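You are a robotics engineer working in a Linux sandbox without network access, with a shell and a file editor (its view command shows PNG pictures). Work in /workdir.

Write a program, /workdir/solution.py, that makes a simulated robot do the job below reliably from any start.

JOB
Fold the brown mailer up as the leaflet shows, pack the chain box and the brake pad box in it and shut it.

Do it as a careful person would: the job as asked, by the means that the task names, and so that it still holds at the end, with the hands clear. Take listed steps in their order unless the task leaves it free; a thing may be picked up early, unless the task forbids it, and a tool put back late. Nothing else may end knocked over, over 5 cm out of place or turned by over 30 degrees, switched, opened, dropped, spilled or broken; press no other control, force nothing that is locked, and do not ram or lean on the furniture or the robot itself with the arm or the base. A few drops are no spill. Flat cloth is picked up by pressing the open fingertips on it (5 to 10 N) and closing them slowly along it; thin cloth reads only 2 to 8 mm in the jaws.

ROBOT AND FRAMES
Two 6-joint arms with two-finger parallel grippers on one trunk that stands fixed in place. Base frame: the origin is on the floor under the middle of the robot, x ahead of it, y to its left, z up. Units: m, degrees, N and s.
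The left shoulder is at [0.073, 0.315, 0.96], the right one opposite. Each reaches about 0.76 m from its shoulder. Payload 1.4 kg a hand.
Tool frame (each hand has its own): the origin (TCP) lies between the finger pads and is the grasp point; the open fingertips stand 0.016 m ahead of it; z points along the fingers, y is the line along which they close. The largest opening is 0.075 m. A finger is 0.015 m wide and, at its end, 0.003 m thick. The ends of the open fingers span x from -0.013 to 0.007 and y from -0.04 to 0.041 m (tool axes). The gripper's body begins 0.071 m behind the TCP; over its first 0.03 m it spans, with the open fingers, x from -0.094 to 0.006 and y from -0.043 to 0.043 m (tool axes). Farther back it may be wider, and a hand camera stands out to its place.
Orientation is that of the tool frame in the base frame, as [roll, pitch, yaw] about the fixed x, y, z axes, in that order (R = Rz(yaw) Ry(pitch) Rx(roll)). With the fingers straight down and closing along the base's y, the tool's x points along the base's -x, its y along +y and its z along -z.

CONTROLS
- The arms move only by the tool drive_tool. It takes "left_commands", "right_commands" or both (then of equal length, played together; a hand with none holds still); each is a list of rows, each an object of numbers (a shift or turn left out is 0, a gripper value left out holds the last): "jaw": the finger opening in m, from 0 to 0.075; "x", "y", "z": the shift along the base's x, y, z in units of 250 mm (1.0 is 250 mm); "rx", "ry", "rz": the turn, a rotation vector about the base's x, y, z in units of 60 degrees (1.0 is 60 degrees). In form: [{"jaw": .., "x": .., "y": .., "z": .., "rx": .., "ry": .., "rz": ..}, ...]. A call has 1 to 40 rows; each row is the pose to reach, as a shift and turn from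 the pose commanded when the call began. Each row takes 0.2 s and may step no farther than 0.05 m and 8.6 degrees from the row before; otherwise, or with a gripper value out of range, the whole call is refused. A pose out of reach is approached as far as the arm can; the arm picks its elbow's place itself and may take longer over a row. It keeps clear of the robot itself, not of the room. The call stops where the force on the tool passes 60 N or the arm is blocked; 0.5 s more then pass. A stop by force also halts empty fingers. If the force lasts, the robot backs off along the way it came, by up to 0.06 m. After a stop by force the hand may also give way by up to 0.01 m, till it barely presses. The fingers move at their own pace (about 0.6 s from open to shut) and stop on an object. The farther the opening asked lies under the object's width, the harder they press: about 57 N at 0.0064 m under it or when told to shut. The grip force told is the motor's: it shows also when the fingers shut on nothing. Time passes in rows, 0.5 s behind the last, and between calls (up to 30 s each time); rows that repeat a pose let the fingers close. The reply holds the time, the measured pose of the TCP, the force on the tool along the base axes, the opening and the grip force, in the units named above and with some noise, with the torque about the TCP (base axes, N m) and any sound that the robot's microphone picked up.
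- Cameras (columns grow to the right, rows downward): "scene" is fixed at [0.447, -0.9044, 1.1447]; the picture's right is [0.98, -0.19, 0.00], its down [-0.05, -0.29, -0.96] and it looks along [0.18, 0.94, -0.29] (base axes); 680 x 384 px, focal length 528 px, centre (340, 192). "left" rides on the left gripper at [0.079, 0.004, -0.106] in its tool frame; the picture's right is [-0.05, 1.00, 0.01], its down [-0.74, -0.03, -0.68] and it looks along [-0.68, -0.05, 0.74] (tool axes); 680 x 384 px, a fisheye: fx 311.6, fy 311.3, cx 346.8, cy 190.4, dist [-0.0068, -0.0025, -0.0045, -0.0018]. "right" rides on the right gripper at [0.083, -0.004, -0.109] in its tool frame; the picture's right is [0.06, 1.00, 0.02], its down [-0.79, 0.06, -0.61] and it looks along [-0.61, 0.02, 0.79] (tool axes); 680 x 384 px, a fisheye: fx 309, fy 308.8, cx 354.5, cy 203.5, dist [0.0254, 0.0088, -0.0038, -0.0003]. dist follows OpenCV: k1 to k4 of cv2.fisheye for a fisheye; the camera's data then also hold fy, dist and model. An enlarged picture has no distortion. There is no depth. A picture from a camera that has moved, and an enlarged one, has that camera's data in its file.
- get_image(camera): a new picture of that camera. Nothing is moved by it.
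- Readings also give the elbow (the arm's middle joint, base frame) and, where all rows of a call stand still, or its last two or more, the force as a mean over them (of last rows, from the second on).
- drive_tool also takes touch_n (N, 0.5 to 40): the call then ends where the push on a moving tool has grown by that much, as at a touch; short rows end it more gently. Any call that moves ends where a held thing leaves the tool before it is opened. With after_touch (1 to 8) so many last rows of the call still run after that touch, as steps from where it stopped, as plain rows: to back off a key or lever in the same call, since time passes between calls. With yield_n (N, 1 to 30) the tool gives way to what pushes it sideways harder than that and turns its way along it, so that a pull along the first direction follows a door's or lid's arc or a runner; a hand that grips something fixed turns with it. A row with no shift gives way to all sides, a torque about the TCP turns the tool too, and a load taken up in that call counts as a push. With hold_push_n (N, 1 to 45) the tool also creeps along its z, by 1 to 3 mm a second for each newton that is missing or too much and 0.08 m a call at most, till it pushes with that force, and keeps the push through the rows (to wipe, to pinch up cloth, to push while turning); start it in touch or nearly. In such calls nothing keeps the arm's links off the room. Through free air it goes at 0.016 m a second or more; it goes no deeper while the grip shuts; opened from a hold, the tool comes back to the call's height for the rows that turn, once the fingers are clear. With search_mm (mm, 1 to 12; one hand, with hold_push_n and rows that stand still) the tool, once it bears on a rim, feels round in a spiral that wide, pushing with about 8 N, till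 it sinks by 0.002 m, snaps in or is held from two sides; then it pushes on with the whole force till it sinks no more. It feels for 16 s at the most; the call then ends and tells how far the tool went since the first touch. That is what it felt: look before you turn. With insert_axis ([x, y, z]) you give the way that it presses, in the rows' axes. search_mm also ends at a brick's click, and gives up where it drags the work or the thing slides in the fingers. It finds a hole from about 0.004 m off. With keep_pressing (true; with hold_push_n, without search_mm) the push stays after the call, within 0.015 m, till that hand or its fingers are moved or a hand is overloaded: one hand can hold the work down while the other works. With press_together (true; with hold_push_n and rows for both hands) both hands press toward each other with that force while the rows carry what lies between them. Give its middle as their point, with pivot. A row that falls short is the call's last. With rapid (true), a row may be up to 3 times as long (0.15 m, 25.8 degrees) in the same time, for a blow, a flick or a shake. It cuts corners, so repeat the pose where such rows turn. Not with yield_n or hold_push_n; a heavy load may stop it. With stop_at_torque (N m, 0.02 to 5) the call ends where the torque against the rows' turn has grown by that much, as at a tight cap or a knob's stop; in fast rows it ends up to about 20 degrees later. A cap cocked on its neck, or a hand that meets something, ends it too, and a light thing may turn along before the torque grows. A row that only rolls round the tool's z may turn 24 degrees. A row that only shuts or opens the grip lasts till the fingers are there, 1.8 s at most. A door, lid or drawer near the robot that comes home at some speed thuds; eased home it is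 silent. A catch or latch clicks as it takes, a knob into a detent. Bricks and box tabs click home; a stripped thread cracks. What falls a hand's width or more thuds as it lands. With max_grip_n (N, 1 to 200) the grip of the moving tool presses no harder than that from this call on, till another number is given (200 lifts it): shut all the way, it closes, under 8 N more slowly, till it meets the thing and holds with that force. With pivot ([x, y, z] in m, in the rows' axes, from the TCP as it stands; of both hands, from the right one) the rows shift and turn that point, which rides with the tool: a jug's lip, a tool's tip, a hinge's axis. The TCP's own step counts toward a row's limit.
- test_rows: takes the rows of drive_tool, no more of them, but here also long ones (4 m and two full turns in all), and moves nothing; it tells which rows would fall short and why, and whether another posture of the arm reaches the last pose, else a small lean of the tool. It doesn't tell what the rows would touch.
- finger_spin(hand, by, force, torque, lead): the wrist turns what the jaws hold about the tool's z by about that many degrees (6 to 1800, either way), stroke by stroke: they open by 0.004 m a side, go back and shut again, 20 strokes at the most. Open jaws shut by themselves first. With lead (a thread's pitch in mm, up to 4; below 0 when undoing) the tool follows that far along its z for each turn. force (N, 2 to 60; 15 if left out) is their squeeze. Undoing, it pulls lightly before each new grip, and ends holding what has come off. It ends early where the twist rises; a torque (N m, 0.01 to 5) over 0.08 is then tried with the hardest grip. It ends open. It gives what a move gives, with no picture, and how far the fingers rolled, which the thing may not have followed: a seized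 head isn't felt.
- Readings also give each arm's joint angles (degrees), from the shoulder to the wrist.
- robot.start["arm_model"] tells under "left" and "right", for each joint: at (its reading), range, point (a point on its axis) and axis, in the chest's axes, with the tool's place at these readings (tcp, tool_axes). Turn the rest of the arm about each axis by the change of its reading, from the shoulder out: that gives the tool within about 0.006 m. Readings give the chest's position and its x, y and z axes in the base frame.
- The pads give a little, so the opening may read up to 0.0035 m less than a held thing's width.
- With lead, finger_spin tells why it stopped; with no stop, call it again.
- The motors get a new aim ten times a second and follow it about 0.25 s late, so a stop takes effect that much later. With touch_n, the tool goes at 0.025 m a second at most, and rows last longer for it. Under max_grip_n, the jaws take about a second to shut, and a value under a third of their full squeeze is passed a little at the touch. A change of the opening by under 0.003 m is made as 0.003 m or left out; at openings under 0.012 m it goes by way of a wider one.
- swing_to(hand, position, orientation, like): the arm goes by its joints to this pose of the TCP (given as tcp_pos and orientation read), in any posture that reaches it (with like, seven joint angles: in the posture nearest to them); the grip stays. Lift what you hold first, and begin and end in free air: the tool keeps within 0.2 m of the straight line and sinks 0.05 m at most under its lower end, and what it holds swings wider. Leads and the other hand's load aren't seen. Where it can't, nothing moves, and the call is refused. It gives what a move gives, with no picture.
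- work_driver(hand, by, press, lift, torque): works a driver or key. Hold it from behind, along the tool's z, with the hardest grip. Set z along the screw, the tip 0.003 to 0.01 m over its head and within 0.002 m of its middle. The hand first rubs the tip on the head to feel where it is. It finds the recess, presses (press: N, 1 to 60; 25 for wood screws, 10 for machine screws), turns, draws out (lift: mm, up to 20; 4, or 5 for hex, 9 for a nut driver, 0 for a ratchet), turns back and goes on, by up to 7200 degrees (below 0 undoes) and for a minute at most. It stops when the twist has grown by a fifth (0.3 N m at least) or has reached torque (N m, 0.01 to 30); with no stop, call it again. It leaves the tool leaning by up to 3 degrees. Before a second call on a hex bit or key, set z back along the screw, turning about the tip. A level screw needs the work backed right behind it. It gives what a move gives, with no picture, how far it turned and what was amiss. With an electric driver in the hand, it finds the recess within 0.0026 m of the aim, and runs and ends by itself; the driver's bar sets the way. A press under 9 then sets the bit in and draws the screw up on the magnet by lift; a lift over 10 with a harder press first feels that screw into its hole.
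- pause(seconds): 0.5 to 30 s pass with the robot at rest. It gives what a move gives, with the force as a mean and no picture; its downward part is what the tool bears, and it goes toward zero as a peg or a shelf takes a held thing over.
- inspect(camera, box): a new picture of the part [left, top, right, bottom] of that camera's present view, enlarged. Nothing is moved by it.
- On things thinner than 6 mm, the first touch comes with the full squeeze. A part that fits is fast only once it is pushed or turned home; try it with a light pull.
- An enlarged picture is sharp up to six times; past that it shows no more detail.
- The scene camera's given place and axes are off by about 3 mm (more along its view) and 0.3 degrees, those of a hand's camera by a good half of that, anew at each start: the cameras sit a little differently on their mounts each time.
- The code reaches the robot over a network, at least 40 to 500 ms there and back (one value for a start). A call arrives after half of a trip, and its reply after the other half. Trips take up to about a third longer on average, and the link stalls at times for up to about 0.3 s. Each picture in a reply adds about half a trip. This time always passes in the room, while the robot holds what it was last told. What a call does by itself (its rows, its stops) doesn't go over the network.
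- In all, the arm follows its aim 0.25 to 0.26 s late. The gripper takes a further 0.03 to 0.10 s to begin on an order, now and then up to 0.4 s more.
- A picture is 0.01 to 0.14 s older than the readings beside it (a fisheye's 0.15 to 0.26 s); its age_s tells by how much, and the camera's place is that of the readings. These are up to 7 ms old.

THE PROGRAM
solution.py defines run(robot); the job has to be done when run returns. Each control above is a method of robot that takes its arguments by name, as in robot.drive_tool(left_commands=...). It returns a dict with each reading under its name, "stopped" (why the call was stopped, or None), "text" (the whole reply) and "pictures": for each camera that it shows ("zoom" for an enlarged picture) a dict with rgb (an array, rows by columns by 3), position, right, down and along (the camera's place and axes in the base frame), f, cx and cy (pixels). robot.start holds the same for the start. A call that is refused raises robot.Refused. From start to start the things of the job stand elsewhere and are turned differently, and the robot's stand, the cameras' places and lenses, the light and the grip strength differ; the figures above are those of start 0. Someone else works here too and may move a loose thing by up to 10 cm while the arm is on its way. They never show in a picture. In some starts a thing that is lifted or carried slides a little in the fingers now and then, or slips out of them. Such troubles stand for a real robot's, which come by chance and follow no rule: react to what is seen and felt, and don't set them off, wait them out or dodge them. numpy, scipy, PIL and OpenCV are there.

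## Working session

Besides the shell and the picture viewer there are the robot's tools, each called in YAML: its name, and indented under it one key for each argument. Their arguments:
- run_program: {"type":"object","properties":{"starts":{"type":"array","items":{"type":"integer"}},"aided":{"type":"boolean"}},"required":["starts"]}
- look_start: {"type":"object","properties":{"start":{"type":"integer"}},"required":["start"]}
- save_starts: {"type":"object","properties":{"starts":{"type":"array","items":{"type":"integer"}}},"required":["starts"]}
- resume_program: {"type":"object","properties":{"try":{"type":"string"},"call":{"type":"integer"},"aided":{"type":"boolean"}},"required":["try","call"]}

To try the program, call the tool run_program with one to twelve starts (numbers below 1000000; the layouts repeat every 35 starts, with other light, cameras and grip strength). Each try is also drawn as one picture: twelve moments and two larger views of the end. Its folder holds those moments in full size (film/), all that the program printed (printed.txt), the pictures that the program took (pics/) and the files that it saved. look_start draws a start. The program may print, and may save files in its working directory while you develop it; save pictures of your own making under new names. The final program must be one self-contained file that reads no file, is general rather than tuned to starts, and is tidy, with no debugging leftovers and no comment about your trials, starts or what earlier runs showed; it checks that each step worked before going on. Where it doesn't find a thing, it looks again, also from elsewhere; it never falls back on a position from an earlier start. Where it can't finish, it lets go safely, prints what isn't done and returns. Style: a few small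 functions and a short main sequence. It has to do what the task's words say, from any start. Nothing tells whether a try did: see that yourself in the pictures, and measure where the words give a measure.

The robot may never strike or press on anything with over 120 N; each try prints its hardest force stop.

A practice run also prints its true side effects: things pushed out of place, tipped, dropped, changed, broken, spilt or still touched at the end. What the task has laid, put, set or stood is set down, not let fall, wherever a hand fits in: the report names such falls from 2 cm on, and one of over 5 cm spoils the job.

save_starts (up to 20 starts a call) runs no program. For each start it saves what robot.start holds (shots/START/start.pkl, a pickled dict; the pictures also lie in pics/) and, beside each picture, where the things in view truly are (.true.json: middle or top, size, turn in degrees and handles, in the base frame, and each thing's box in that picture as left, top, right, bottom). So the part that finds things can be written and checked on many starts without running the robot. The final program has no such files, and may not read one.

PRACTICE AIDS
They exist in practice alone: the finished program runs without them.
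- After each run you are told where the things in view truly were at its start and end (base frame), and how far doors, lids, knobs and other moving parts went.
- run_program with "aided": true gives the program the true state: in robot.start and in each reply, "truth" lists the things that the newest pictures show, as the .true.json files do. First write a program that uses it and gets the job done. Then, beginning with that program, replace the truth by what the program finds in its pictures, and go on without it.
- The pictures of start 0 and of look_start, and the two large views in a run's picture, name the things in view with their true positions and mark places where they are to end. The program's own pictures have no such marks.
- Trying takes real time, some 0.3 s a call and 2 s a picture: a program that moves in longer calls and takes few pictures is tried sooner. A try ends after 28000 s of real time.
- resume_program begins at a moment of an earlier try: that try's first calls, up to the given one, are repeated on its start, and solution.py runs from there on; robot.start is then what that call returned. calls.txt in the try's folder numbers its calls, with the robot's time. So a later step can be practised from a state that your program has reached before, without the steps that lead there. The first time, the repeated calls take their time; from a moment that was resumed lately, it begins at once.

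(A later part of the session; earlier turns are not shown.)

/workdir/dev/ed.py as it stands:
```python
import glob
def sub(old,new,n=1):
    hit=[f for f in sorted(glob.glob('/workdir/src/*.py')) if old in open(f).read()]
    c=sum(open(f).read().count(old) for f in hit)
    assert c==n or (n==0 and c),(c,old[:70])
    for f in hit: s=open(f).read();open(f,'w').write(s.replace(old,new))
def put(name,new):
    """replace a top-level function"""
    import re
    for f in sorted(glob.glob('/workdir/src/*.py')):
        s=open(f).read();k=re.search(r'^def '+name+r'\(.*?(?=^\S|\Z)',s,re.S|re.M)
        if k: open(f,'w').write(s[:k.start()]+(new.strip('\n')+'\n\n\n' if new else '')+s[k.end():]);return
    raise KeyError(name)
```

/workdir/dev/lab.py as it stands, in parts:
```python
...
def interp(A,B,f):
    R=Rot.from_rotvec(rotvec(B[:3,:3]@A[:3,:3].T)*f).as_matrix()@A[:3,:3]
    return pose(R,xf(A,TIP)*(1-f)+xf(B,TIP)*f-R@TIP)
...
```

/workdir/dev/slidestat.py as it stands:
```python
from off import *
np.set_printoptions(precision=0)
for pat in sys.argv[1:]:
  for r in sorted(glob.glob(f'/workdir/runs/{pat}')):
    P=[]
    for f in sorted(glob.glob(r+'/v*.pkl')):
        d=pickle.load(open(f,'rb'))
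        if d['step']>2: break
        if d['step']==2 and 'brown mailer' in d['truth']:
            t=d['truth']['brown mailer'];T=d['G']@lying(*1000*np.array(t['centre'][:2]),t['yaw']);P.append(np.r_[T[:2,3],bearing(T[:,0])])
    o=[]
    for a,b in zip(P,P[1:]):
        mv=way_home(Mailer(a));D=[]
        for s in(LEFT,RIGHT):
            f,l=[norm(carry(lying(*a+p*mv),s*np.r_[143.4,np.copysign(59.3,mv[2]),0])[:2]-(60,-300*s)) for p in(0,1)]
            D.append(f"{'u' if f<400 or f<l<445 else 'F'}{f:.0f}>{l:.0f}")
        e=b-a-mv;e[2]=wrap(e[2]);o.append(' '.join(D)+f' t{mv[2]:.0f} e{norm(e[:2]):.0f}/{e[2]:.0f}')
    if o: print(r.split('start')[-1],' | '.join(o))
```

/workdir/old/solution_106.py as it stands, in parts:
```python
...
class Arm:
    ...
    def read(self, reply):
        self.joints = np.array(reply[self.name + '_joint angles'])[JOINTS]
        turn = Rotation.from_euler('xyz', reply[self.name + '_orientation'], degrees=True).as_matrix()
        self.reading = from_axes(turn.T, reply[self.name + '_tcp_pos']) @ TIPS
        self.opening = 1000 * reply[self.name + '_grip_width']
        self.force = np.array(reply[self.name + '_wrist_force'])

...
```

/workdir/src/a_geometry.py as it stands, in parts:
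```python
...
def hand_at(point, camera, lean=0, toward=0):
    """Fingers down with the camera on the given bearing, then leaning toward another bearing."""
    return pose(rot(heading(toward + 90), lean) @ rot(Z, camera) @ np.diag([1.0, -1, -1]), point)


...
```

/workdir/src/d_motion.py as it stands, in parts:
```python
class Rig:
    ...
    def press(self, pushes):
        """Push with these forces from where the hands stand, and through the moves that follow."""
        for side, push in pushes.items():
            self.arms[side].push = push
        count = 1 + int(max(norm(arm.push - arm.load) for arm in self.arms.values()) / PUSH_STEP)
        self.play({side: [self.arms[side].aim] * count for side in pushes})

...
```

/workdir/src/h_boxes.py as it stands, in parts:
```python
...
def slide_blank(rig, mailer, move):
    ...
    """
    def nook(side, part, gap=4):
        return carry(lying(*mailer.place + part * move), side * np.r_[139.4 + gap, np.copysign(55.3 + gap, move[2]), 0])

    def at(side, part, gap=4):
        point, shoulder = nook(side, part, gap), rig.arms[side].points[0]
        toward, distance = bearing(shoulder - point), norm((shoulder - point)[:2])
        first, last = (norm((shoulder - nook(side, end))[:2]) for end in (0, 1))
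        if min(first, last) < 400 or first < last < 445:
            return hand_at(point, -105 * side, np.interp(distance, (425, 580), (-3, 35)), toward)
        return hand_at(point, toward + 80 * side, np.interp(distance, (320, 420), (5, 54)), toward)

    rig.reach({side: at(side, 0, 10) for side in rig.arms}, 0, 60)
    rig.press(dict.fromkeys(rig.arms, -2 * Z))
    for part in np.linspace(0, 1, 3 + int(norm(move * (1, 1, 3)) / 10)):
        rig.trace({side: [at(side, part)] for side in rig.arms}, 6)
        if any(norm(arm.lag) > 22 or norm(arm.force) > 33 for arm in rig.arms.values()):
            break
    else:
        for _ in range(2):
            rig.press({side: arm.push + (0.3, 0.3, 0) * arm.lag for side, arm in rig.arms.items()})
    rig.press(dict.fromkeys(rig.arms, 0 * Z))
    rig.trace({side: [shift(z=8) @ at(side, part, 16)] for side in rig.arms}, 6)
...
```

```bash
cd /workdir/dev; f(){ ./tr $1 $2 $3 | sed 's/ p\[0 0 -2\]//g; s/ w0//g; s/ | $//' ; }; f 97 125 108_start101 | awk 'NR<7||NR%3==0'; echo; f 168 192 108_start101 | awk 'NR<10||NR%4==0'; echo; f 366 386 108_start101 | grep -v w75; grep survey ../runs/108_start101/log.txt
```

```text
#97 R[71 135 175] e[0 1 0] w75
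#100 L[95 -435 199] e[0 1 -1] w75 R[113 424 199] e[0 0 -1] w75
#102 L[-149 -65 60] e[0 0 0] R[151 65 62] e[2 0 2]
#103 L[-149 -65 0] e[0 0 1] R[150 65 1] e[1 -1 1]
#104 R[150 65 -1] e[1 -1 -1]
#105 L[-145 -62 1] e[-2 -2 1] R[146 61 0] e[3 2 0] | M[395 -3 -179]
#108 L[-136 -78 3] e[-1 4 3] R[134 78 0] e[5 -2 0] | M[398 -9 -175]
#111 L[-124 -97 4] e[-1 6 4] R[118 99 0] e[6 -1 0] | M[407 -17 -170]
#114 L[-111 -120 2] e[-2 1 2] R[101 115 0] e[10 -2 0] | M[417 -22 -165]
#117 L[-92 -133 1] e[-1 2 1] R[79 129 0] e[10 -2 0] | M[432 -27 -161]
#120 L[-73 -144 1] e[-1 3 1] R[54 140 0] e[11 -1 0] | M[449 -31 -157]
#123 L[-53 -153 1] e[-2 2 1] R[26 148 0] e[9 0 0] | M[470 -30 -153]

#168 L[-77 -497 199] e[0 0 -1]
#169 L[-149 -67 59] e[0 -1 0] R[150 65 61] e[0 0 1]
#170 L[-149 -66 1] e[0 0 1] R[150 66 1] e[0 0 1]
#171 L[-149 -67 0] e[1 -1 0] R[150 64 -1] e[0 -1 -1]
#172 L[-146 -64 -1] e[-3 -5 -1] R[144 60 -1] e[0 0 -1]
#173 L[-141 -69 0] e[-5 1 0] R[145 61 -2] e[0 0 -2]
#174 L[-136 -78 2] e[-7 2 2] R[145 62 -2] e[-1 -1 -1]
#175 L[-128 -83 2] e[-7 6 2]
#176 L[-120 -92 3] e[-6 7 3] R[146 64 -2] e[-2 -4 -2]
#179 L[-95 -120 1] e[-5 7 1] R[149 69 -1] e[0 -3 -1]
#183 L[-55 -159 -1] e[-2 2 -1]
#187 L[-27 -179 -2] e[-13 14 -2] R[146 73 -1] e[4 -3 -1]
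#191 L[15 -207 -1] e[-12 13 -1] R[141 69 -1] e[7 -2 -1]

#366 L[-151 -114 118] e[0 0 -2] R[142 60 119] e[-1 -2 -1]
#367 L[-430 -122 199] e[0 0 -1] R[154 69 119] e[-1 -2 -1]
#373 L[-150 -67 60] e[0 -2 0] R[151 64 59] e[1 -1 -1]
#374 L[-150 -65 -1] e[-1 0 0] R[150 64 1] e[0 -1 1]
#375 R[150 64 0] e[1 -2 0]
#376 L[-146 -63 -1] e[-3 -4 -1] R[146 59 1] e[3 0 1]
#377 R[146 59 1] e[4 1 1]
#378 L[-145 -67 -1] e[-4 10 -1]
#379 L[-143 -70 -1] e[-4 16 -1] R[144 57 1] e[7 2 1] | M[430 -6 -96]
#380 L[-142 -78 -1] e[-4 17 -1] R[142 57 1] e[7 2 2] | M[427 -6 -95]
#381 L[-138 -120 1] e[-1 -25 1] p[1 -5 -2] R[136 55 1] e[1 1 1] p[-2 -1 -2] | M[424 -5 -94]
#382 L[-139 -111 0] e[-2 -16 0] p[2 1 -2] R[133 54 2] e[-2 0 2] p[-3 -1 -2] | M[426 -4 -95]
#383 L[-142 -104 0] e[-5 -9 1] R[135 56 3] e[0 2 3] | M[431 -5 -97]
#384 L[-148 -109 6] e[0 -1 -2] R[146 66 7] e[0 -1 -1]
#385 L[-148 -108 117] e[0 0 -3] R[146 66 119] e[0 -2 -1]
#386 L[-430 -121 198] e[0 1 -2] R[155 70 119] e[0 -2 -1]
survey 20 [ 394.9   -5.4 -178.9] res [0.68, 0.68, 0.4] G [-5.2  1.8  0.1] cpu 7
```

```bash
cd /workdir/dev; f(){ ./tr $1 $2 $3 | sed 's/ p\[0 0 -2\]//g; s/ w0//g; s/ | $//' ; }; f 97 122 108_start70 | grep -v w75| awk 'NR<9||NR%3==0'; echo; f 146 160 108_start72 | grep -v w75
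```

```text
#99 L[-149 64 59] e[1 -1 -1] R[150 -65 61] e[1 0 1]
#100 L[-148 65 2] e[1 0 2] R[150 -65 1] e[0 0 1]
#101 R[149 -66 0] e[-1 -1 0]
#102 L[-146 64 1] e[-3 5 1] R[147 -66 0] e[3 -7 0]
#103 L[-140 61 2] e[-4 5 2] R[148 -66 0] e[-1 2 0] | M[469 155 -67]
#104 L[-133 57 2] e[-5 3 2] R[154 -75 0] e[0 1 0] | M[465 149 -68]
#105 L[-125 53 2] e[-4 3 2] R[157 -82 0] e[-1 3 0] | M[462 142 -69]
#106 L[-119 50 1] e[-6 2 1] R[161 -88 0] e[-2 6 0] | M[460 136 -69]
#107 L[-111 46 1] e[-5 2 1] R[166 -101 0] e[-2 1 0] | M[455 129 -71]
#110 L[-87 37 1] e[-5 2 1] R[178 -121 -1] e[-4 7 -1] | M[450 110 -73]
#113 L[-68 28 2] e[-10 3 2] R[186 -136 -1] e[-10 17 -1]
#116 L[-60 37 7] e[-1 0 -1] R[209 -177 7] e[-1 -1 -1] | M[449 92 -75]

#149 L[-150 -66 61] e[-1 -1 1] R[149 65 61] e[-1 0 1]
#150 L[-150 -65 1] e[0 0 1] R[149 65 1] e[0 0 1]
#151 L[-148 -66 -1] e[1 0 -1] R[149 64 0] e[-1 -1 0]
#152 L[-146 -64 0] e[-2 -4 0] R[146 60 1] e[2 1 1]
#153 R[145 59 1] e[4 1 1]
#154 L[-146 -65 0] e[-1 7 0] R[145 58 1] e[6 2 1] | M[427 -9 -94]
#155 L[-146 -67 -1] e[-2 11 -1] R[142 57 1] e[6 2 1]
#156 L[-146 -73 0] e[-1 11 0] R[139 55 1] e[6 2 1] | M[425 -9 -94]
#157 L[-146 -87 0] e[-1 -2 0] p[0 -3 -2] R[134 54 1] e[1 1 1] p[-2 -1 -2] | M[423 -8 -93]
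#158 L[-146 -89 0] e[-1 -4 0] p[1 -4 -2]
#159 L[-146 -86 0] e[-1 -1 0] R[135 55 2] e[2 2 2]
#160 L[-157 -98 8] e[-1 0 0] R[144 66 8] e[0 0 0]
```

```bash
cd /workdir/dev; python - <<'E'
from ed import *
sub("def nook(side, part, gap=4):","def nook(side, part, gap=6):")
sub("def at(side, part, gap=4):","def at(side, part, gap=6):")
sub("""        if min(first, last) < 400 or first < last < 445:
            return hand_at(point, -105 * side, np.interp(distance, (425, 580), (-3, 35)), toward)
""","""        if last < min(first, 400):
            return hand_at(point, -105 * side, np.interp(distance, (450, 580), (10, 32)), toward)
        if first < 400 or first < last < 445:
            return hand_at(point, -105 * side, np.interp(distance, (425, 540), (-3, 25)), toward)
""")
sub("""    rig.press(dict.fromkeys(rig.arms, -2 * Z))
""","""    for force in (6, 2):
        rig.press(dict.fromkeys(rig.arms, -force * Z))
""")
E
sed -n '/^def slide_blank/,/^def square_blank/p' ../src/h_boxes.py; cat ../solution.py
```

```text
def slide_blank(rig, mailer, move):
    """Slide the flat blank with a fingertip in each of two opposite nooks of its outline.

    A half-leaning finger digs itself into the mat, so a hand stands either upright or very flat.
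    """
    def nook(side, part, gap=6):
        return carry(lying(*mailer.place + part * move), side * np.r_[139.4 + gap, np.copysign(55.3 + gap, move[2]), 0])

    def at(side, part, gap=6):
        point, shoulder = nook(side, part, gap), rig.arms[side].points[0]
        toward, distance = bearing(shoulder - point), norm((shoulder - point)[:2])
        first, last = (norm((shoulder - nook(side, end))[:2]) for end in (0, 1))
        if last < min(first, 400):
            return hand_at(point, -105 * side, np.interp(distance, (450, 580), (10, 32)), toward)
        if first < 400 or first < last < 445:
            return hand_at(point, -105 * side, np.interp(distance, (425, 540), (-3, 25)), toward)
        return hand_at(point, toward + 80 * side, np.interp(distance, (320, 420), (5, 54)), toward)

    rig.reach({side: at(side, 0, 10) for side in rig.arms}, 0, 60)
    for force in (6, 2):
        rig.press(dict.fromkeys(rig.arms, -force * Z))
    for part in np.linspace(0, 1, 3 + int(norm(move * (1, 1, 3)) / 10)):
        rig.trace({side: [at(side, part)] for side in rig.arms}, 6)
        if any(norm(arm.lag) > 22 or norm(arm.force) > 33 for arm in rig.arms.values()):
            break
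    else:
        for _ in range(2):
            rig.press({side: arm.push + (0.3, 0.3, 0) * arm.lag for side, arm in rig.arms.items()})
    rig.press(dict.fromkeys(rig.arms, 0 * Z))
    rig.trace({side: [shift(z=8) @ at(side, part, 16)] for side in rig.arms}, 6)
    rig.rise(LEFT, RIGHT, height=120)
    mailer.place = mailer.place + part * move


def square_blank(rig, mailer):
import sys;sys.path.insert(0,'/workdir/dev')
from harness import *
def run(robot): go(robot,until=3,cheat=False,tries=5)
```

run_program:
  starts: [101,72,70,76,98,63]
  aided: true

```text
start 101: the program ran to its end; ended at 664 s after 485 calls; force stops 0; side effects: none; picture: runs/109_start101/film.png
truly, at the start (base frame, m): brown mailer middle [0.4, -0.008, 0.734], turned -179.0 degrees; chain box middle [0.373, 0.236, 0.742], turned -19.0 degrees; brown mailer inside top [0.4, -0.012, 0.736], turned -179.0 degrees; brake pad box middle [0.348, -0.402, 0.74], turned 125.0 degrees; brown mailer lid middle [0.404, -0.177, 0.734], turned to -0.0 degrees (shut 90.0, open 0.0); brown mailer right lid wing middle [0.298, -0.18, 0.734], turned to 0.0 degrees (shut 90.0, open 0.0); brown mailer tuck flap middle [0.405, -0.257, 0.734], turned to -0.0 degrees (shut 90.0, open 0.0); brown mailer back wall middle [0.402, -0.094, 0.734], turned to -0.0 degrees (shut 90.0, open 0.0); brown mailer right back ear middle [0.288, -0.094, 0.734], turned to 0.0 degrees (shut 90.0, open 0.0); brown mailer left lid wing middle [0.509, -0.175, 0.734], turned to 0.0 degrees (shut 90.0, open 0.0); brown mailer left back ear middle [0.516, -0.09, 0.734], turned to 0.0 degrees (shut 90.0, open 0.0); brown mailer right outer wall middle [0.275, -0.01, 0.734], turned to -0.0 degrees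 (shut 90.0, open 0.0); brown mailer right wall top middle [0.24, -0.011, 0.734], turned to -0.0 degrees (shut 90.0, open 0.0); brown mailer right inner wall middle [0.206, -0.012, 0.734], turned to -0.0 degrees (shut 90.0, open 0.0); brown mailer left outer wall middle [0.525, -0.005, 0.734], turned to -0.0 degrees (shut 90.0, open 0.0); brown mailer front wall middle [0.398, 0.077, 0.734], turned to 0.0 degrees (shut 90.0, open 0.0)
truly, at the end (base frame, m): brown mailer middle [0.432, -0.01, 0.734], turned -94.0 degrees; chain box middle [0.351, 0.361, 0.742], turned -90.0 degrees; brown mailer inside top [0.436, -0.01, 0.736], turned -94.0 degrees; brake pad box middle [0.348, -0.402, 0.74], turned 125.0 degrees; brown mailer right inner wall middle [0.419, -0.204, 0.734], turned to -0.1 degrees (shut 90.0, open 0.0); brown mailer left inner wall middle [0.446, 0.184, 0.735], turned to 0.3 degrees (shut 90.0, open 0.0); brown mailer right wall top middle [0.422, -0.169, 0.734], turned to 0.1 degrees (shut 90.0, open 0.0); brown mailer left wall top middle [0.443, 0.15, 0.734], turned to 0.5 degrees (shut 90.0, open 0.0); brown mailer right front ear middle [0.341, -0.118, 0.734], turned to 0.0 degrees (shut 90.0, open 0.0); brown mailer left front ear middle [0.356, 0.109, 0.734], turned to 0.0 degrees (shut 90.0, open 0.0); brown mailer right outer wall middle [0.424, -0.135, 0.734], turned to -0.0 degrees (shut 90.0, open 0.0); red towel middle [0.632, 0.431, 0.748], its own corners [[0.663, 0.369, 0.733], [0.725, 0.438, 0.733], [0.546, 0.469, 0.733], [0.547, 0.307, 0.733]], 35% lying open; brown mailer left outer wall middle [0.441, 0.115, 0.734], turned to 0.1 degrees (shut 90.0, open 0.0); club jersey middle [0.619, -0.615, 0.768], its own corners (two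 of the hem, then the upper outer ends) [[0.54, -0.601, 0.734], [0.617, -0.592, 0.734], [0.624, -0.714, 0.734], [0.567, -0.535, 0.736]], the middle of its top edge [0.704, -0.678, 0.734], 17% lying open; brown mailer right back ear middle [0.509, -0.129, 0.734], turned to 0.5 degrees (shut 90.0, open 0.0)
truly, parts that move: brown mailer lid turns from 90 (shut) to 0 (open) degrees: -0 at the start, -0 to 0.1 on the way, 0 at the end; brown mailer right lid wing turns from 90 (shut) to 0 (open) degrees: 0 at the start, -0.1 to 0 on the way, 0 at the end; brown mailer tuck flap turns from 90 (shut) to 0 (open) degrees: -0 at the start, -0 to 0.2 on the way, 0.2 at the end; brown mailer back wall turns from 90 (shut) to 0 (open) degrees: -0 at the start, -0.9 to -0 on the way, 0 at the end; brown mailer right back ear turns from 90 (shut) to 0 (open) degrees: 0 at the start, -0.4 to 1.2 on the way, 0.5 at the end; brown mailer left lid wing turns from 90 (shut) to 0 (open) degrees: 0 at the start, 0 to 0.1 on the way, 0.1 at the end; brown mailer left back ear turns from 90 (shut) to 0 (open) degrees: 0 at the start, 0 to 0.5 on the way, 0.5 at the end; brown mailer right outer wall turns from 90 (shut) to 0 (open) degrees: -0 at the start, -0.3 to 0.7 on the way, -0 at the end
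reached S3 @485

start 72: the program ran to its end; ended at 193 s after 149 calls; force stops 0; side effects: none; picture: runs/109_start72/film.png
truly, at the start (base frame, m): brown mailer middle [0.451, 0.057, 0.747], turned -144.0 degrees; chain box middle [0.358, 0.427, 0.755], turned -54.0 degrees; brown mailer inside top [0.453, 0.054, 0.749], turned -144.0 degrees; brake pad box middle [0.396, -0.233, 0.755], turned -115.0 degrees; brown mailer right inner wall middle [0.295, -0.058, 0.747], turned to 0.0 degrees (shut 90.0, open 0.0); brown mailer right wall top middle [0.322, -0.038, 0.747], turned to 0.0 degrees (shut 90.0, open 0.0); brown mailer right outer wall middle [0.351, -0.017, 0.747], turned to -0.0 degrees (shut 90.0, open 0.0); brown mailer right back ear middle [0.41, -0.078, 0.747], turned to 0.0 degrees (shut 90.0, open 0.0); brown mailer right front ear middle [0.31, 0.057, 0.747], turned to -0.0 degrees (shut 90.0, open 0.0); brown mailer right lid wing middle [0.467, -0.142, 0.747], turned to 0.0 degrees (shut 90.0, open 0.0); brown mailer back wall middle [0.502, -0.012, 0.747], turned to -0.0 degrees (shut 90.0, open 0.0); brown mailer front wall middle [0.4, 0.126, 0.747], turned to 0.0 degrees (shut 90.0, open 0.0); brown mailer lid middle [0.552, -0.079, 0.747], turned to -0.0 degrees (shut 90.0, open 0.0); brown mailer left front ear middle [0.492, 0.192, 0.747], turned to -0.0 degrees (shut 90.0, open 0.0); brown mailer tuck flap middle [0.599, -0.144, 0.747], turned to -0.0 degrees (shut 90.0, open 0.0); brown mailer left back ear middle [0.592, 0.057, 0.747], turned to 0.0 degrees (shut 90.0, open 0.0)
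truly, at the end (base frame, m): brown mailer middle [0.403, 0.003, 0.747], turned -91.0 degrees; chain box middle [0.358, 0.427, 0.755], turned -54.0 degrees; brown mailer inside top [0.407, 0.003, 0.749], turned -91.0 degrees; brake pad box middle [0.399, -0.33, 0.755], turned -90.0 degrees; brown mailer right inner wall middle [0.4, -0.191, 0.747], turned to 0.0 degrees (shut 90.0, open 0.0); brown mailer left inner wall middle [0.406, 0.197, 0.747], turned to 0.0 degrees (shut 90.0, open 0.0); brown mailer right wall top middle [0.401, -0.157, 0.747], turned to 0.0 degrees (shut 90.0, open 0.0); brown mailer left wall top middle [0.406, 0.162, 0.747], turned to 0.2 degrees (shut 90.0, open 0.0); brown mailer left front ear middle [0.321, 0.118, 0.747], turned to -0.0 degrees (shut 90.0, open 0.0); brown mailer right front ear middle [0.317, -0.11, 0.747], turned to 0.0 degrees (shut 90.0, open 0.0); brown mailer right outer wall middle [0.401, -0.122, 0.747], turned to 0.0 degrees (shut 90.0, open 0.0); brown mailer left outer wall middle [0.405, 0.128, 0.747], turned to -0.0 degrees (shut 90.0, open 0.0); red towel middle [0.588, 0.623, 0.761], its own corners [[0.63, 0.569, 0.746], [0.677, 0.649, 0.746], [0.495, 0.643, 0.746], [0.53, 0.485, 0.746]], 35% lying open; brown mailer right back ear middle [0.486, -0.112, 0.747], turned to 0.0 degrees (shut 90.0, open 0.0); brown mailer left back ear middle [0.489, 0.115, 0.747], turned to 0.0 degrees (shut 90.0, open 0.0)
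truly, parts that move: brown mailer right inner wall turns from 90 (shut) to 0 (open) degrees: 0 at the start, 0 to 0 on the way, 0 at the end; brown mailer right wall top turns from 90 (shut) to 0 (open) degrees: 0 at the start, 0 to 0 on the way, 0 at the end; brown mailer right outer wall turns from 90 (shut) to 0 (open) degrees: -0 at the start, -0 to -0 on the way, 0 at the end; brown mailer right back ear turns from 90 (shut) to 0 (open) degrees: 0 at the start, 0 to 0 on the way, 0 at the end; brown mailer right front ear turns from 90 (shut) to 0 (open) degrees: -0 at the start, -0 to -0 on the way, 0 at the end; brown mailer right lid wing turns from 90 (shut) to 0 (open) degrees: 0 at the start, 0 to 0 on the way, 0 at the end; brown mailer back wall turns from 90 (shut) to 0 (open) degrees: -0 at the start, -0 to -0 on the way, -0 at the end; brown mailer front wall turns from 90 (shut) to 0 (open) degrees: 0 at the start, 0 to 0 on the way, 0 at the end
reached S3 @149

start 70: the program ran to its end; ended at 186 s after 133 calls; force stops 0; side effects: none; picture: runs/109_start70/film.png
truly, at the start (base frame, m): brown mailer middle [0.47, 0.156, 0.738], turned -68.0 degrees; chain box middle [0.553, 0.412, 0.746], turned -140.0 degrees; brown mailer inside top [0.474, 0.158, 0.739], turned -68.0 degrees; brake pad box middle [0.515, -0.218, 0.746], turned 149.0 degrees; brown mailer left inner wall middle [0.397, 0.336, 0.738], turned to 0.0 degrees (shut 90.0, open 0.0); brown mailer left wall top middle [0.41, 0.305, 0.738], turned to 0.0 degrees (shut 90.0, open 0.0); brown mailer left front ear middle [0.35, 0.23, 0.738], turned to -0.0 degrees (shut 90.0, open 0.0); brown mailer left outer wall middle [0.423, 0.272, 0.738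], turned to -0.0 degrees (shut 90.0, open 0.0)
truly, at the end (base frame, m): brown mailer middle [0.416, -0.014, 0.738], turned -88.0 degrees; chain box middle [0.553, 0.412, 0.746], turned -140.0 degrees; brown mailer inside top [0.42, -0.014, 0.74], turned -88.0 degrees; brake pad box middle [0.476, -0.346, 0.746], turned -90.0 degrees; brown mailer right inner wall middle [0.422, -0.208, 0.738], turned to 0.0 degrees (shut 90.0, open 0.0); brown mailer left inner wall middle [0.41, 0.18, 0.738], turned to -0.0 degrees (shut 90.0, open 0.0); brown mailer right wall top middle [0.421, -0.174, 0.738], turned to 0.0 degrees (shut 90.0, open 0.0); brown mailer left wall top middle [0.411, 0.146, 0.738], turned to -0.0 degrees (shut 90.0, open 0.0); brown mailer right front ear middle [0.335, -0.13, 0.737], turned to -1.5 degrees (shut 90.0, open 0.0); brown mailer right outer wall middle [0.42, -0.139, 0.738], turned to 0.0 degrees (shut 90.0, open 0.0); brown mailer left front ear middle [0.329, 0.097, 0.737], turned to 0.0 degrees (shut 90.0, open 0.0); brown mailer left outer wall middle [0.412, 0.111, 0.738], turned to 0.0 degrees (shut 90.0, open 0.0); brown mailer right back ear middle [0.504, -0.125, 0.738], turned to -0.0 degrees (shut 90.0, open 0.0); brown mailer left back ear middle [0.497, 0.102, 0.739], turned to 0.8 degrees (shut 90.0, open 0.0)
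truly, parts that move: brown mailer left inner wall turns from 90 (shut) to 0 (open) degrees: 0 at the start, 0 to 0 on the way, -0 at the end; brown mailer left wall top turns from 90 (shut) to 0 (open) degrees: 0 at the start, 0 to 0 on the way, -0 at the end; brown mailer left front ear turns from 90 (shut) to 0 (open) degrees: -0 at the start, -0 to -0 on the way, 0 at the end; brown mailer left outer wall turns from 90 (shut) to 0 (open) degrees: -0 at the start, -0 to -0 on the way, 0 at the end; brown mailer front wall turns from 90 (shut) to 0 (open) degrees: 0 at the start, -5.1 to 0 on the way, -1.6 at the end; brown mailer right front ear turns from 90 (shut) to 0 (open) degrees: -0 at the start, -7.3 to -0 on the way, -1.5 at the end; brown mailer right outer wall turns from 90 (shut) to 0 (open) degrees: -0 at the start, -0 to -0 on the way, 0 at the end; brown mailer right wall top turns from 90 (shut) to 0 (open) degrees: 0 at the start, 0 to 0 on the way, 0 at the end
reached S3 @133

start 76: the program ran to its end; ended at 206 s after 135 calls; force stops 0; side effects: none; picture: runs/109_start76/film.png
truly, at the start (base frame, m): brown mailer middle [0.375, 0.171, 0.738], turned -54.0 degrees; chain box middle [0.369, 0.47, 0.746], turned 4.0 degrees; brown mailer inside top [0.379, 0.174, 0.74], turned -54.0 degrees; brake pad box middle [0.369, -0.261, 0.745], turned 85.0 degrees; brown mailer left outer wall middle [0.302, 0.272, 0.738], turned to -0.0 degrees (shut 90.0, open 0.0); brown mailer left wall top middle [0.281, 0.3, 0.738], turned to 0.0 degrees (shut 90.0, open 0.0); brown mailer left front ear middle [0.24, 0.214, 0.738], turned to -0.0 degrees (shut 90.0, open 0.0); brown mailer left inner wall middle [0.261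, 0.328, 0.738], turned to 0.0 degrees (shut 90.0, open 0.0); brown mailer left back ear middle [0.376, 0.313, 0.738], turned to 0.0 degrees (shut 90.0, open 0.0); brown mailer front wall middle [0.307, 0.121, 0.738], turned to 0.0 degrees (shut 90.0, open 0.0); brown mailer back wall middle [0.445, 0.222, 0.738], turned to -0.0 degrees (shut 90.0, open 0.0); brown mailer left lid wing middle [0.45, 0.357, 0.738], turned to 0.0 degrees (shut 90.0, open 0.0); brown mailer lid middle [0.512, 0.272, 0.738], turned to -0.0 degrees (shut 90.0, open 0.0); brown mailer right outer wall middle [0.449, 0.071, 0.738], turned to -0.0 degrees (shut 90.0, open 0.0); brown mailer right front ear middle [0.375, 0.03, 0.738], turned to -0.0 degrees (shut 90.0, open 0.0); brown mailer right back ear middle [0.51, 0.129, 0.738], turned to 0.0 degrees (shut 90.0, open 0.0)
truly, at the end (base frame, m): brown mailer middle [0.422, -0.003, 0.738], turned -92.0 degrees; chain box middle [0.369, 0.47, 0.746], turned 4.0 degrees; brown mailer inside top [0.426, -0.003, 0.74], turned -92.0 degrees; brake pad box middle [0.348, -0.339, 0.745], turned 90.0 degrees; brown mailer right inner wall middle [0.416, -0.197, 0.738], turned to 0.0 degrees (shut 90.0, open 0.0); brown mailer left inner wall middle [0.427, 0.191, 0.738], turned to 0.0 degrees (shut 90.0, open 0.0); brown mailer right wall top middle [0.417, -0.162, 0.738], turned to 0.1 degrees (shut 90.0, open 0.0); brown mailer left wall top middle [0.426, 0.157, 0.738], turned to 0.0 degrees (shut 90.0, open 0.0); brown mailer right front ear middle [0.335, -0.114, 0.738], turned to 0.2 degrees (shut 90.0, open 0.0); brown mailer left front ear middle [0.341, 0.114, 0.738], turned to 0.0 degrees (shut 90.0, open 0.0); brown mailer right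 outer wall middle [0.418, -0.127, 0.738], turned to 0.0 degrees (shut 90.0, open 0.0); brown mailer left outer wall middle [0.425, 0.122, 0.738], turned to -0.0 degrees (shut 90.0, open 0.0); red towel middle [0.567, 0.644, 0.753], its own corners [[0.605, 0.586, 0.738], [0.659, 0.662, 0.738], [0.477, 0.67, 0.738], [0.498, 0.511, 0.738]], 35% lying open; club jersey middle [0.686, -0.395, 0.772], its own corners (two of the hem, then the upper outer ends) [[0.606, -0.391, 0.739], [0.682, -0.372, 0.738], [0.704, -0.493, 0.738], [0.625, -0.323, 0.74]], the middle of its top edge [0.779, -0.446, 0.738], 17% lying open; brown mailer right back ear middle [0.503, -0.119, 0.738], turned to 0.0 degrees (shut 90.0, open 0.0); brown mailer left back ear middle [0.509, 0.109, 0.738], turned to 0.0 degrees (shut 90.0, open 0.0)
truly, parts that move: brown mailer left outer wall turns from 90 (shut) to 0 (open) degrees: -0 at the start, -0 to -0 on the way, -0 at the end; brown mailer left wall top turns from 90 (shut) to 0 (open) degrees: 0 at the start, 0 to 0 on the way, 0 at the end; brown mailer left front ear turns from 90 (shut) to 0 (open) degrees: -0 at the start, -0 to -0 on the way, 0 at the end; brown mailer left inner wall turns from 90 (shut) to 0 (open) degrees: 0 at the start, 0 to 0 on the way, 0 at the end; brown mailer left back ear turns from 90 (shut) to 0 (open) degrees: 0 at the start, 0 to 0.4 on the way, 0 at the end; brown mailer front wall turns from 90 (shut) to 0 (open) degrees: 0 at the start, 0 to 0 on the way, 0 at the end; brown mailer back wall turns from 90 (shut) to 0 (open) degrees: -0 at the start, -0 to -0 on the way, -0 at the end; brown mailer left lid wing turns from 90 (shut) to 0 (open) degrees: 0 at the start, 0 to 0 on the way, 0 at the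 end
reached S3 @135

start 98: the program ran to its end; ended at 204 s after 141 calls; force stops 0; side effects: none; picture: runs/109_start98/film.png
truly, at the start (base frame, m): brown mailer middle [0.364, -0.074, 0.732], turned -96.0 degrees; chain box middle [0.369, 0.244, 0.74], turned 86.0 degrees; brown mailer inside top [0.368, -0.074, 0.733], turned -96.0 degrees; brake pad box middle [0.318, -0.436, 0.738], turned -3.0 degrees; brown mailer right inner wall middle [0.345, -0.267, 0.732], turned to 0.0 degrees (shut 90.0, open 0.0); brown mailer right wall top middle [0.348, -0.233, 0.732], turned to 0.0 degrees (shut 90.0, open 0.0); brown mailer right outer wall middle [0.352, -0.199, 0.732], turned to -0.0 degrees (shut 90.0, open 0.0); brown mailer right front ear middle [0.269, -0.179, 0.732], turned to -0.0 degrees (shut 90.0, open 0.0); brown mailer left front ear middle [0.291, 0.047, 0.732], turned to -0.0 degrees (shut 90.0, open 0.0); brown mailer left outer wall middle [0.376, 0.05, 0.732], turned to -0.0 degrees (shut 90.0, open 0.0); brown mailer right back ear middle [0.437, -0.195, 0.732], turned to 0.0 degrees (shut 90.0, open 0.0); brown mailer left wall top middle [0.379, 0.085, 0.732], turned to 0.0 degrees (shut 90.0, open 0.0); brown mailer front wall middle [0.279, -0.066, 0.732], turned to 0.0 degrees (shut 90.0, open 0.0); brown mailer left inner wall middle [0.383, 0.119, 0.732], turned to 0.0 degrees (shut 90.0, open 0.0); brown mailer left back ear middle [0.459, 0.031, 0.732], turned to 0.0 degrees (shut 90.0, open 0.0); brown mailer back wall middle [0.449, -0.082, 0.732], turned to -0.0 degrees (shut 90.0, open 0.0)
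truly, at the end (base frame, m): brown mailer middle [0.415, 0.001, 0.732], turned -91.0 degrees; chain box middle [0.348, 0.363, 0.74], turned 90.0 degrees; brown mailer inside top [0.419, 0.001, 0.733], turned -91.0 degrees; brake pad box middle [0.318, -0.436, 0.738], turned -3.0 degrees; brown mailer left inner wall middle [0.42, 0.195, 0.732], turned to -0.0 degrees (shut 90.0, open 0.0); brown mailer right inner wall middle [0.411, -0.193, 0.732], turned to 0.0 degrees (shut 90.0, open 0.0); brown mailer left wall top middle [0.419, 0.161, 0.732], turned to 0.1 degrees (shut 90.0, open 0.0); brown mailer right wall top middle [0.412, -0.158, 0.732], turned to 0.0 degrees (shut 90.0, open 0.0); red towel middle [0.621, 0.437, 0.746], its own corners [[0.655, 0.376, 0.731], [0.714, 0.448, 0.731], [0.533, 0.47, 0.731], [0.542, 0.309, 0.731]], 35% lying open; brown mailer left front ear middle [0.334, 0.117, 0.732], turned to 0.9 degrees (shut 90.0, open 0.0); brown mailer left outer wall middle [0.418, 0.126, 0.732], turned to -0.0 degrees (shut 90.0, open 0.0); brown mailer right front ear middle [0.329, -0.111, 0.732], turned to 0.0 degrees (shut 90.0, open 0.0); brown mailer right outer wall middle [0.413, -0.124, 0.732], turned to 0.0 degrees (shut 90.0, open 0.0); brown mailer left back ear middle [0.502, 0.113, 0.732], turned to 0.0 degrees (shut 90.0, open 0.0); brown mailer right back ear middle [0.497, -0.114, 0.732], turned to 0.0 degrees (shut 90.0, open 0.0); club jersey middle [0.662, -0.608, 0.766], its own corners (two of the hem, then the upper outer ends) [[0.582, -0.598, 0.732], [0.658, -0.585, 0.732], [0.672, -0.707, 0.731], [0.606, -0.531, 0.733]], the middle of its top edge [0.75, -0.666, 0.732], 17% lying open
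truly, parts that move: brown mailer right inner wall turns from 90 (shut) to 0 (open) degrees: 0 at the start, 0 to 0 on the way, 0 at the end; brown mailer right wall top turns from 90 (shut) to 0 (open) degrees: 0 at the start, 0 to 0 on the way, 0 at the end; brown mailer right outer wall turns from 90 (shut) to 0 (open) degrees: -0 at the start, -0 to -0 on the way, 0 at the end; brown mailer right front ear turns from 90 (shut) to 0 (open) degrees: -0 at the start, -0 to -0 on the way, 0 at the end; brown mailer left front ear turns from 90 (shut) to 0 (open) degrees: -0 at the start, -0 to 1 on the way, 0.9 at the end; brown mailer left outer wall turns from 90 (shut) to 0 (open) degrees: -0 at the start, -0 to -0 on the way, -0 at the end; brown mailer right back ear turns from 90 (shut) to 0 (open) degrees: 0 at the start, 0 to 1 on the way, 0 at the end; brown mailer left wall top turns from 90 (shut) to 0 (open) degrees: 0 at the start, 0 to 0.1 on the way, 0.1 at the end
reached S3 @141

start 63: the program ran to its end; ended at 183 s after 138 calls; force stops 0; side effects: none; picture: runs/109_start63/film.png
truly, at the start (base frame, m): brown mailer middle [0.364, -0.074, 0.732], turned -96.0 degrees; chain box middle [0.369, 0.244, 0.74], turned 86.0 degrees; brown mailer inside top [0.368, -0.074, 0.733], turned -96.0 degrees; brake pad box middle [0.318, -0.436, 0.738], turned -3.0 degrees; brown mailer left front ear middle [0.291, 0.047, 0.732], turned to -0.0 degrees (shut 90.0, open 0.0); brown mailer front wall middle [0.279, -0.066, 0.732], turned to 0.0 degrees (shut 90.0, open 0.0); brown mailer left outer wall middle [0.376, 0.05, 0.732], turned to -0.0 degrees (shut 90.0, open 0.0); brown mailer right inner wall middle [0.345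, -0.267, 0.732], turned to 0.0 degrees (shut 90.0, open 0.0); brown mailer right wall top middle [0.348, -0.233, 0.732], turned to 0.0 degrees (shut 90.0, open 0.0); brown mailer left wall top middle [0.379, 0.085, 0.732], turned to 0.0 degrees (shut 90.0, open 0.0); brown mailer right outer wall middle [0.352, -0.199, 0.732], turned to -0.0 degrees (shut 90.0, open 0.0); brown mailer left inner wall middle [0.383, 0.119, 0.732], turned to 0.0 degrees (shut 90.0, open 0.0); brown mailer right front ear middle [0.269, -0.179, 0.732], turned to -0.0 degrees (shut 90.0, open 0.0); brown mailer right back ear middle [0.437, -0.195, 0.732], turned to 0.0 degrees (shut 90.0, open 0.0); brown mailer left back ear middle [0.459, 0.031, 0.732], turned to 0.0 degrees (shut 90.0, open 0.0); brown mailer back wall middle [0.449, -0.082, 0.732], turned to -0.0 degrees (shut 90.0, open 0.0)
truly, at the end (base frame, m): brown mailer middle [0.416, 0.002, 0.732], turned -89.0 degrees; chain box middle [0.347, 0.36, 0.74], turned 89.0 degrees; brown mailer inside top [0.42, 0.002, 0.733], turned -89.0 degrees; brake pad box middle [0.318, -0.436, 0.738], turned -3.0 degrees; brown mailer left inner wall middle [0.413, 0.196, 0.732], turned to 0.0 degrees (shut 90.0, open 0.0); brown mailer right inner wall middle [0.419, -0.192, 0.732], turned to 0.0 degrees (shut 90.0, open 0.0); brown mailer left wall top middle [0.413, 0.162, 0.732], turned to 0.0 degrees (shut 90.0, open 0.0); brown mailer right wall top middle [0.418, -0.158, 0.732], turned to 0.0 degrees (shut 90.0, open 0.0); red towel middle [0.621, 0.437, 0.746], its own corners [[0.655, 0.376, 0.731], [0.714, 0.448, 0.731], [0.533, 0.47, 0.731], [0.542, 0.309, 0.731]], 35% lying open; brown mailer left front ear middle [0.33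, 0.114, 0.732], turned to 0.2 degrees (shut 90.0, open 0.0); brown mailer right front ear middle [0.334, -0.113, 0.732], turned to 0.0 degrees (shut 90.0, open 0.0); brown mailer left outer wall middle [0.414, 0.127, 0.732], turned to 0.0 degrees (shut 90.0, open 0.0); brown mailer right outer wall middle [0.418, -0.123, 0.732], turned to -0.0 degrees (shut 90.0, open 0.0); brown mailer left back ear middle [0.498, 0.117, 0.732], turned to 0.0 degrees (shut 90.0, open 0.0); brown mailer right back ear middle [0.502, -0.111, 0.732], turned to 0.0 degrees (shut 90.0, open 0.0); club jersey middle [0.662, -0.608, 0.766], its own corners (two of the hem, then the upper outer ends) [[0.582, -0.598, 0.732], [0.658, -0.585, 0.732], [0.672, -0.707, 0.731], [0.606, -0.531, 0.733]], the middle of its top edge [0.75, -0.666, 0.732], 17% lying open
truly, parts that move: brown mailer left front ear turns from 90 (shut) to 0 (open) degrees: -0 at the start, -0 to 0.5 on the way, 0.2 at the end; brown mailer front wall turns from 90 (shut) to 0 (open) degrees: 0 at the start, 0 to 0 on the way, -0 at the end; brown mailer left outer wall turns from 90 (shut) to 0 (open) degrees: -0 at the start, -0 to -0 on the way, 0 at the end; brown mailer right inner wall turns from 90 (shut) to 0 (open) degrees: 0 at the start, 0 to 0 on the way, 0 at the end; brown mailer right wall top turns from 90 (shut) to 0 (open) degrees: 0 at the start, 0 to 0 on the way, 0 at the end; brown mailer left wall top turns from 90 (shut) to 0 (open) degrees: 0 at the start, 0 to 0 on the way, 0 at the end; brown mailer right outer wall turns from 90 (shut) to 0 (open) degrees: -0 at the start, -0 to -0 on the way, -0 at the end; brown mailer left inner wall turns from 90 (shut) to 0 (open) degrees: 0 at the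 start, 0 to 0 on the way, 0 at the end
reached S3 @138
```

```bash
cd /workdir/dev; python slidestat.py '109*'; ./ov 109
```

```text
101 F536>410 u302>354 t55 e74/-27 | F556>343 u357>424 t55 e128/-45 | F580>332 u435>440 t51 e133/-52 | F584>332 F442>440 t52 e130/-51 | F579>332 F440>440 t51 e127/-50 | F573>332 u439>440 t50 e125/-49 | F569>332 u439>440 t49 e123/-48 | F564>332 u440>440 t48 e117/-45 | F550>332 F440>440 t45 e112/-42 | F536>332 F442>440 t42 e33/-8 | u379>332 F447>440 t8 e17/-4
63 u338>332 u356>440 t5 e82/-5 | u338>332 u361>440 t5 e5/2
70 u409>440 F511>332 t-23 e10/3
72 F488>332 u384>440 t54 e16/-4 | u324>332 u424>440 t4 e5/-1
76 u269>440 F470>332 t-36 e1/-2
98 u338>332 u355>440 t5 e42/-1 | u330>332 u403>440 t1 e4/-0
== 109_start101
== 109_start63
== 109_start70
== 109_start72
== 109_start76
== 109_start98
```

```bash
cd /workdir && cp old/solution_106.py solution.py && wc -l solution.py && python -c "import ast;ast.parse(open('solution.py').read());print('ok')" && diff -r old/src_106 src; ls src dev | head -80
```

```text
1501 solution.py
ok
diff -r old/src_106/h_boxes.py src/h_boxes.py
75c75
<     def nook(side, part, gap=4):
---
>     def nook(side, part, gap=6):
78c78
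<     def at(side, part, gap=4):
---
>     def at(side, part, gap=6):
81a82,83
>         if last < min(first, 400):
>             return hand_at(point, -105 * side, np.interp(distance, (450, 580), (10, 32)), toward)
87c89,90
<     rig.press(dict.fromkeys(rig.arms, -2 * Z))
---
>     for force in (6, 2):
>         rig.press(dict.fromkeys(rig.arms, -force * Z))
dev:
__pycache__
allpics.py
boxb.py
build.py
cal1.pkl
cal13.pkl
cal24.pkl
cal27.pkl
calfit.py
chk.py
dry.py
ed.py
ends.py
exp_cal.py
fit.py
frontb.py
graspstat.py
harness.py
kin0.py
lab.py
lg
lidb.py
lidc.py
off.py
ov
packb.py
pickb.py
replay.py
scan.py
scan2.py
seq_walls.py
sheet.py
slidestat.py
st
stub.py
t.py
tk
tr
tuckstat.py
vis0.py

src:
a_geometry.py
b_mailer.py
c_arm.py
d_motion.py
e_vision.py
f_survey.py
g_around.py
h_boxes.py
i_walls.py
j_sides.py
k_lid.py
l_main.py
```

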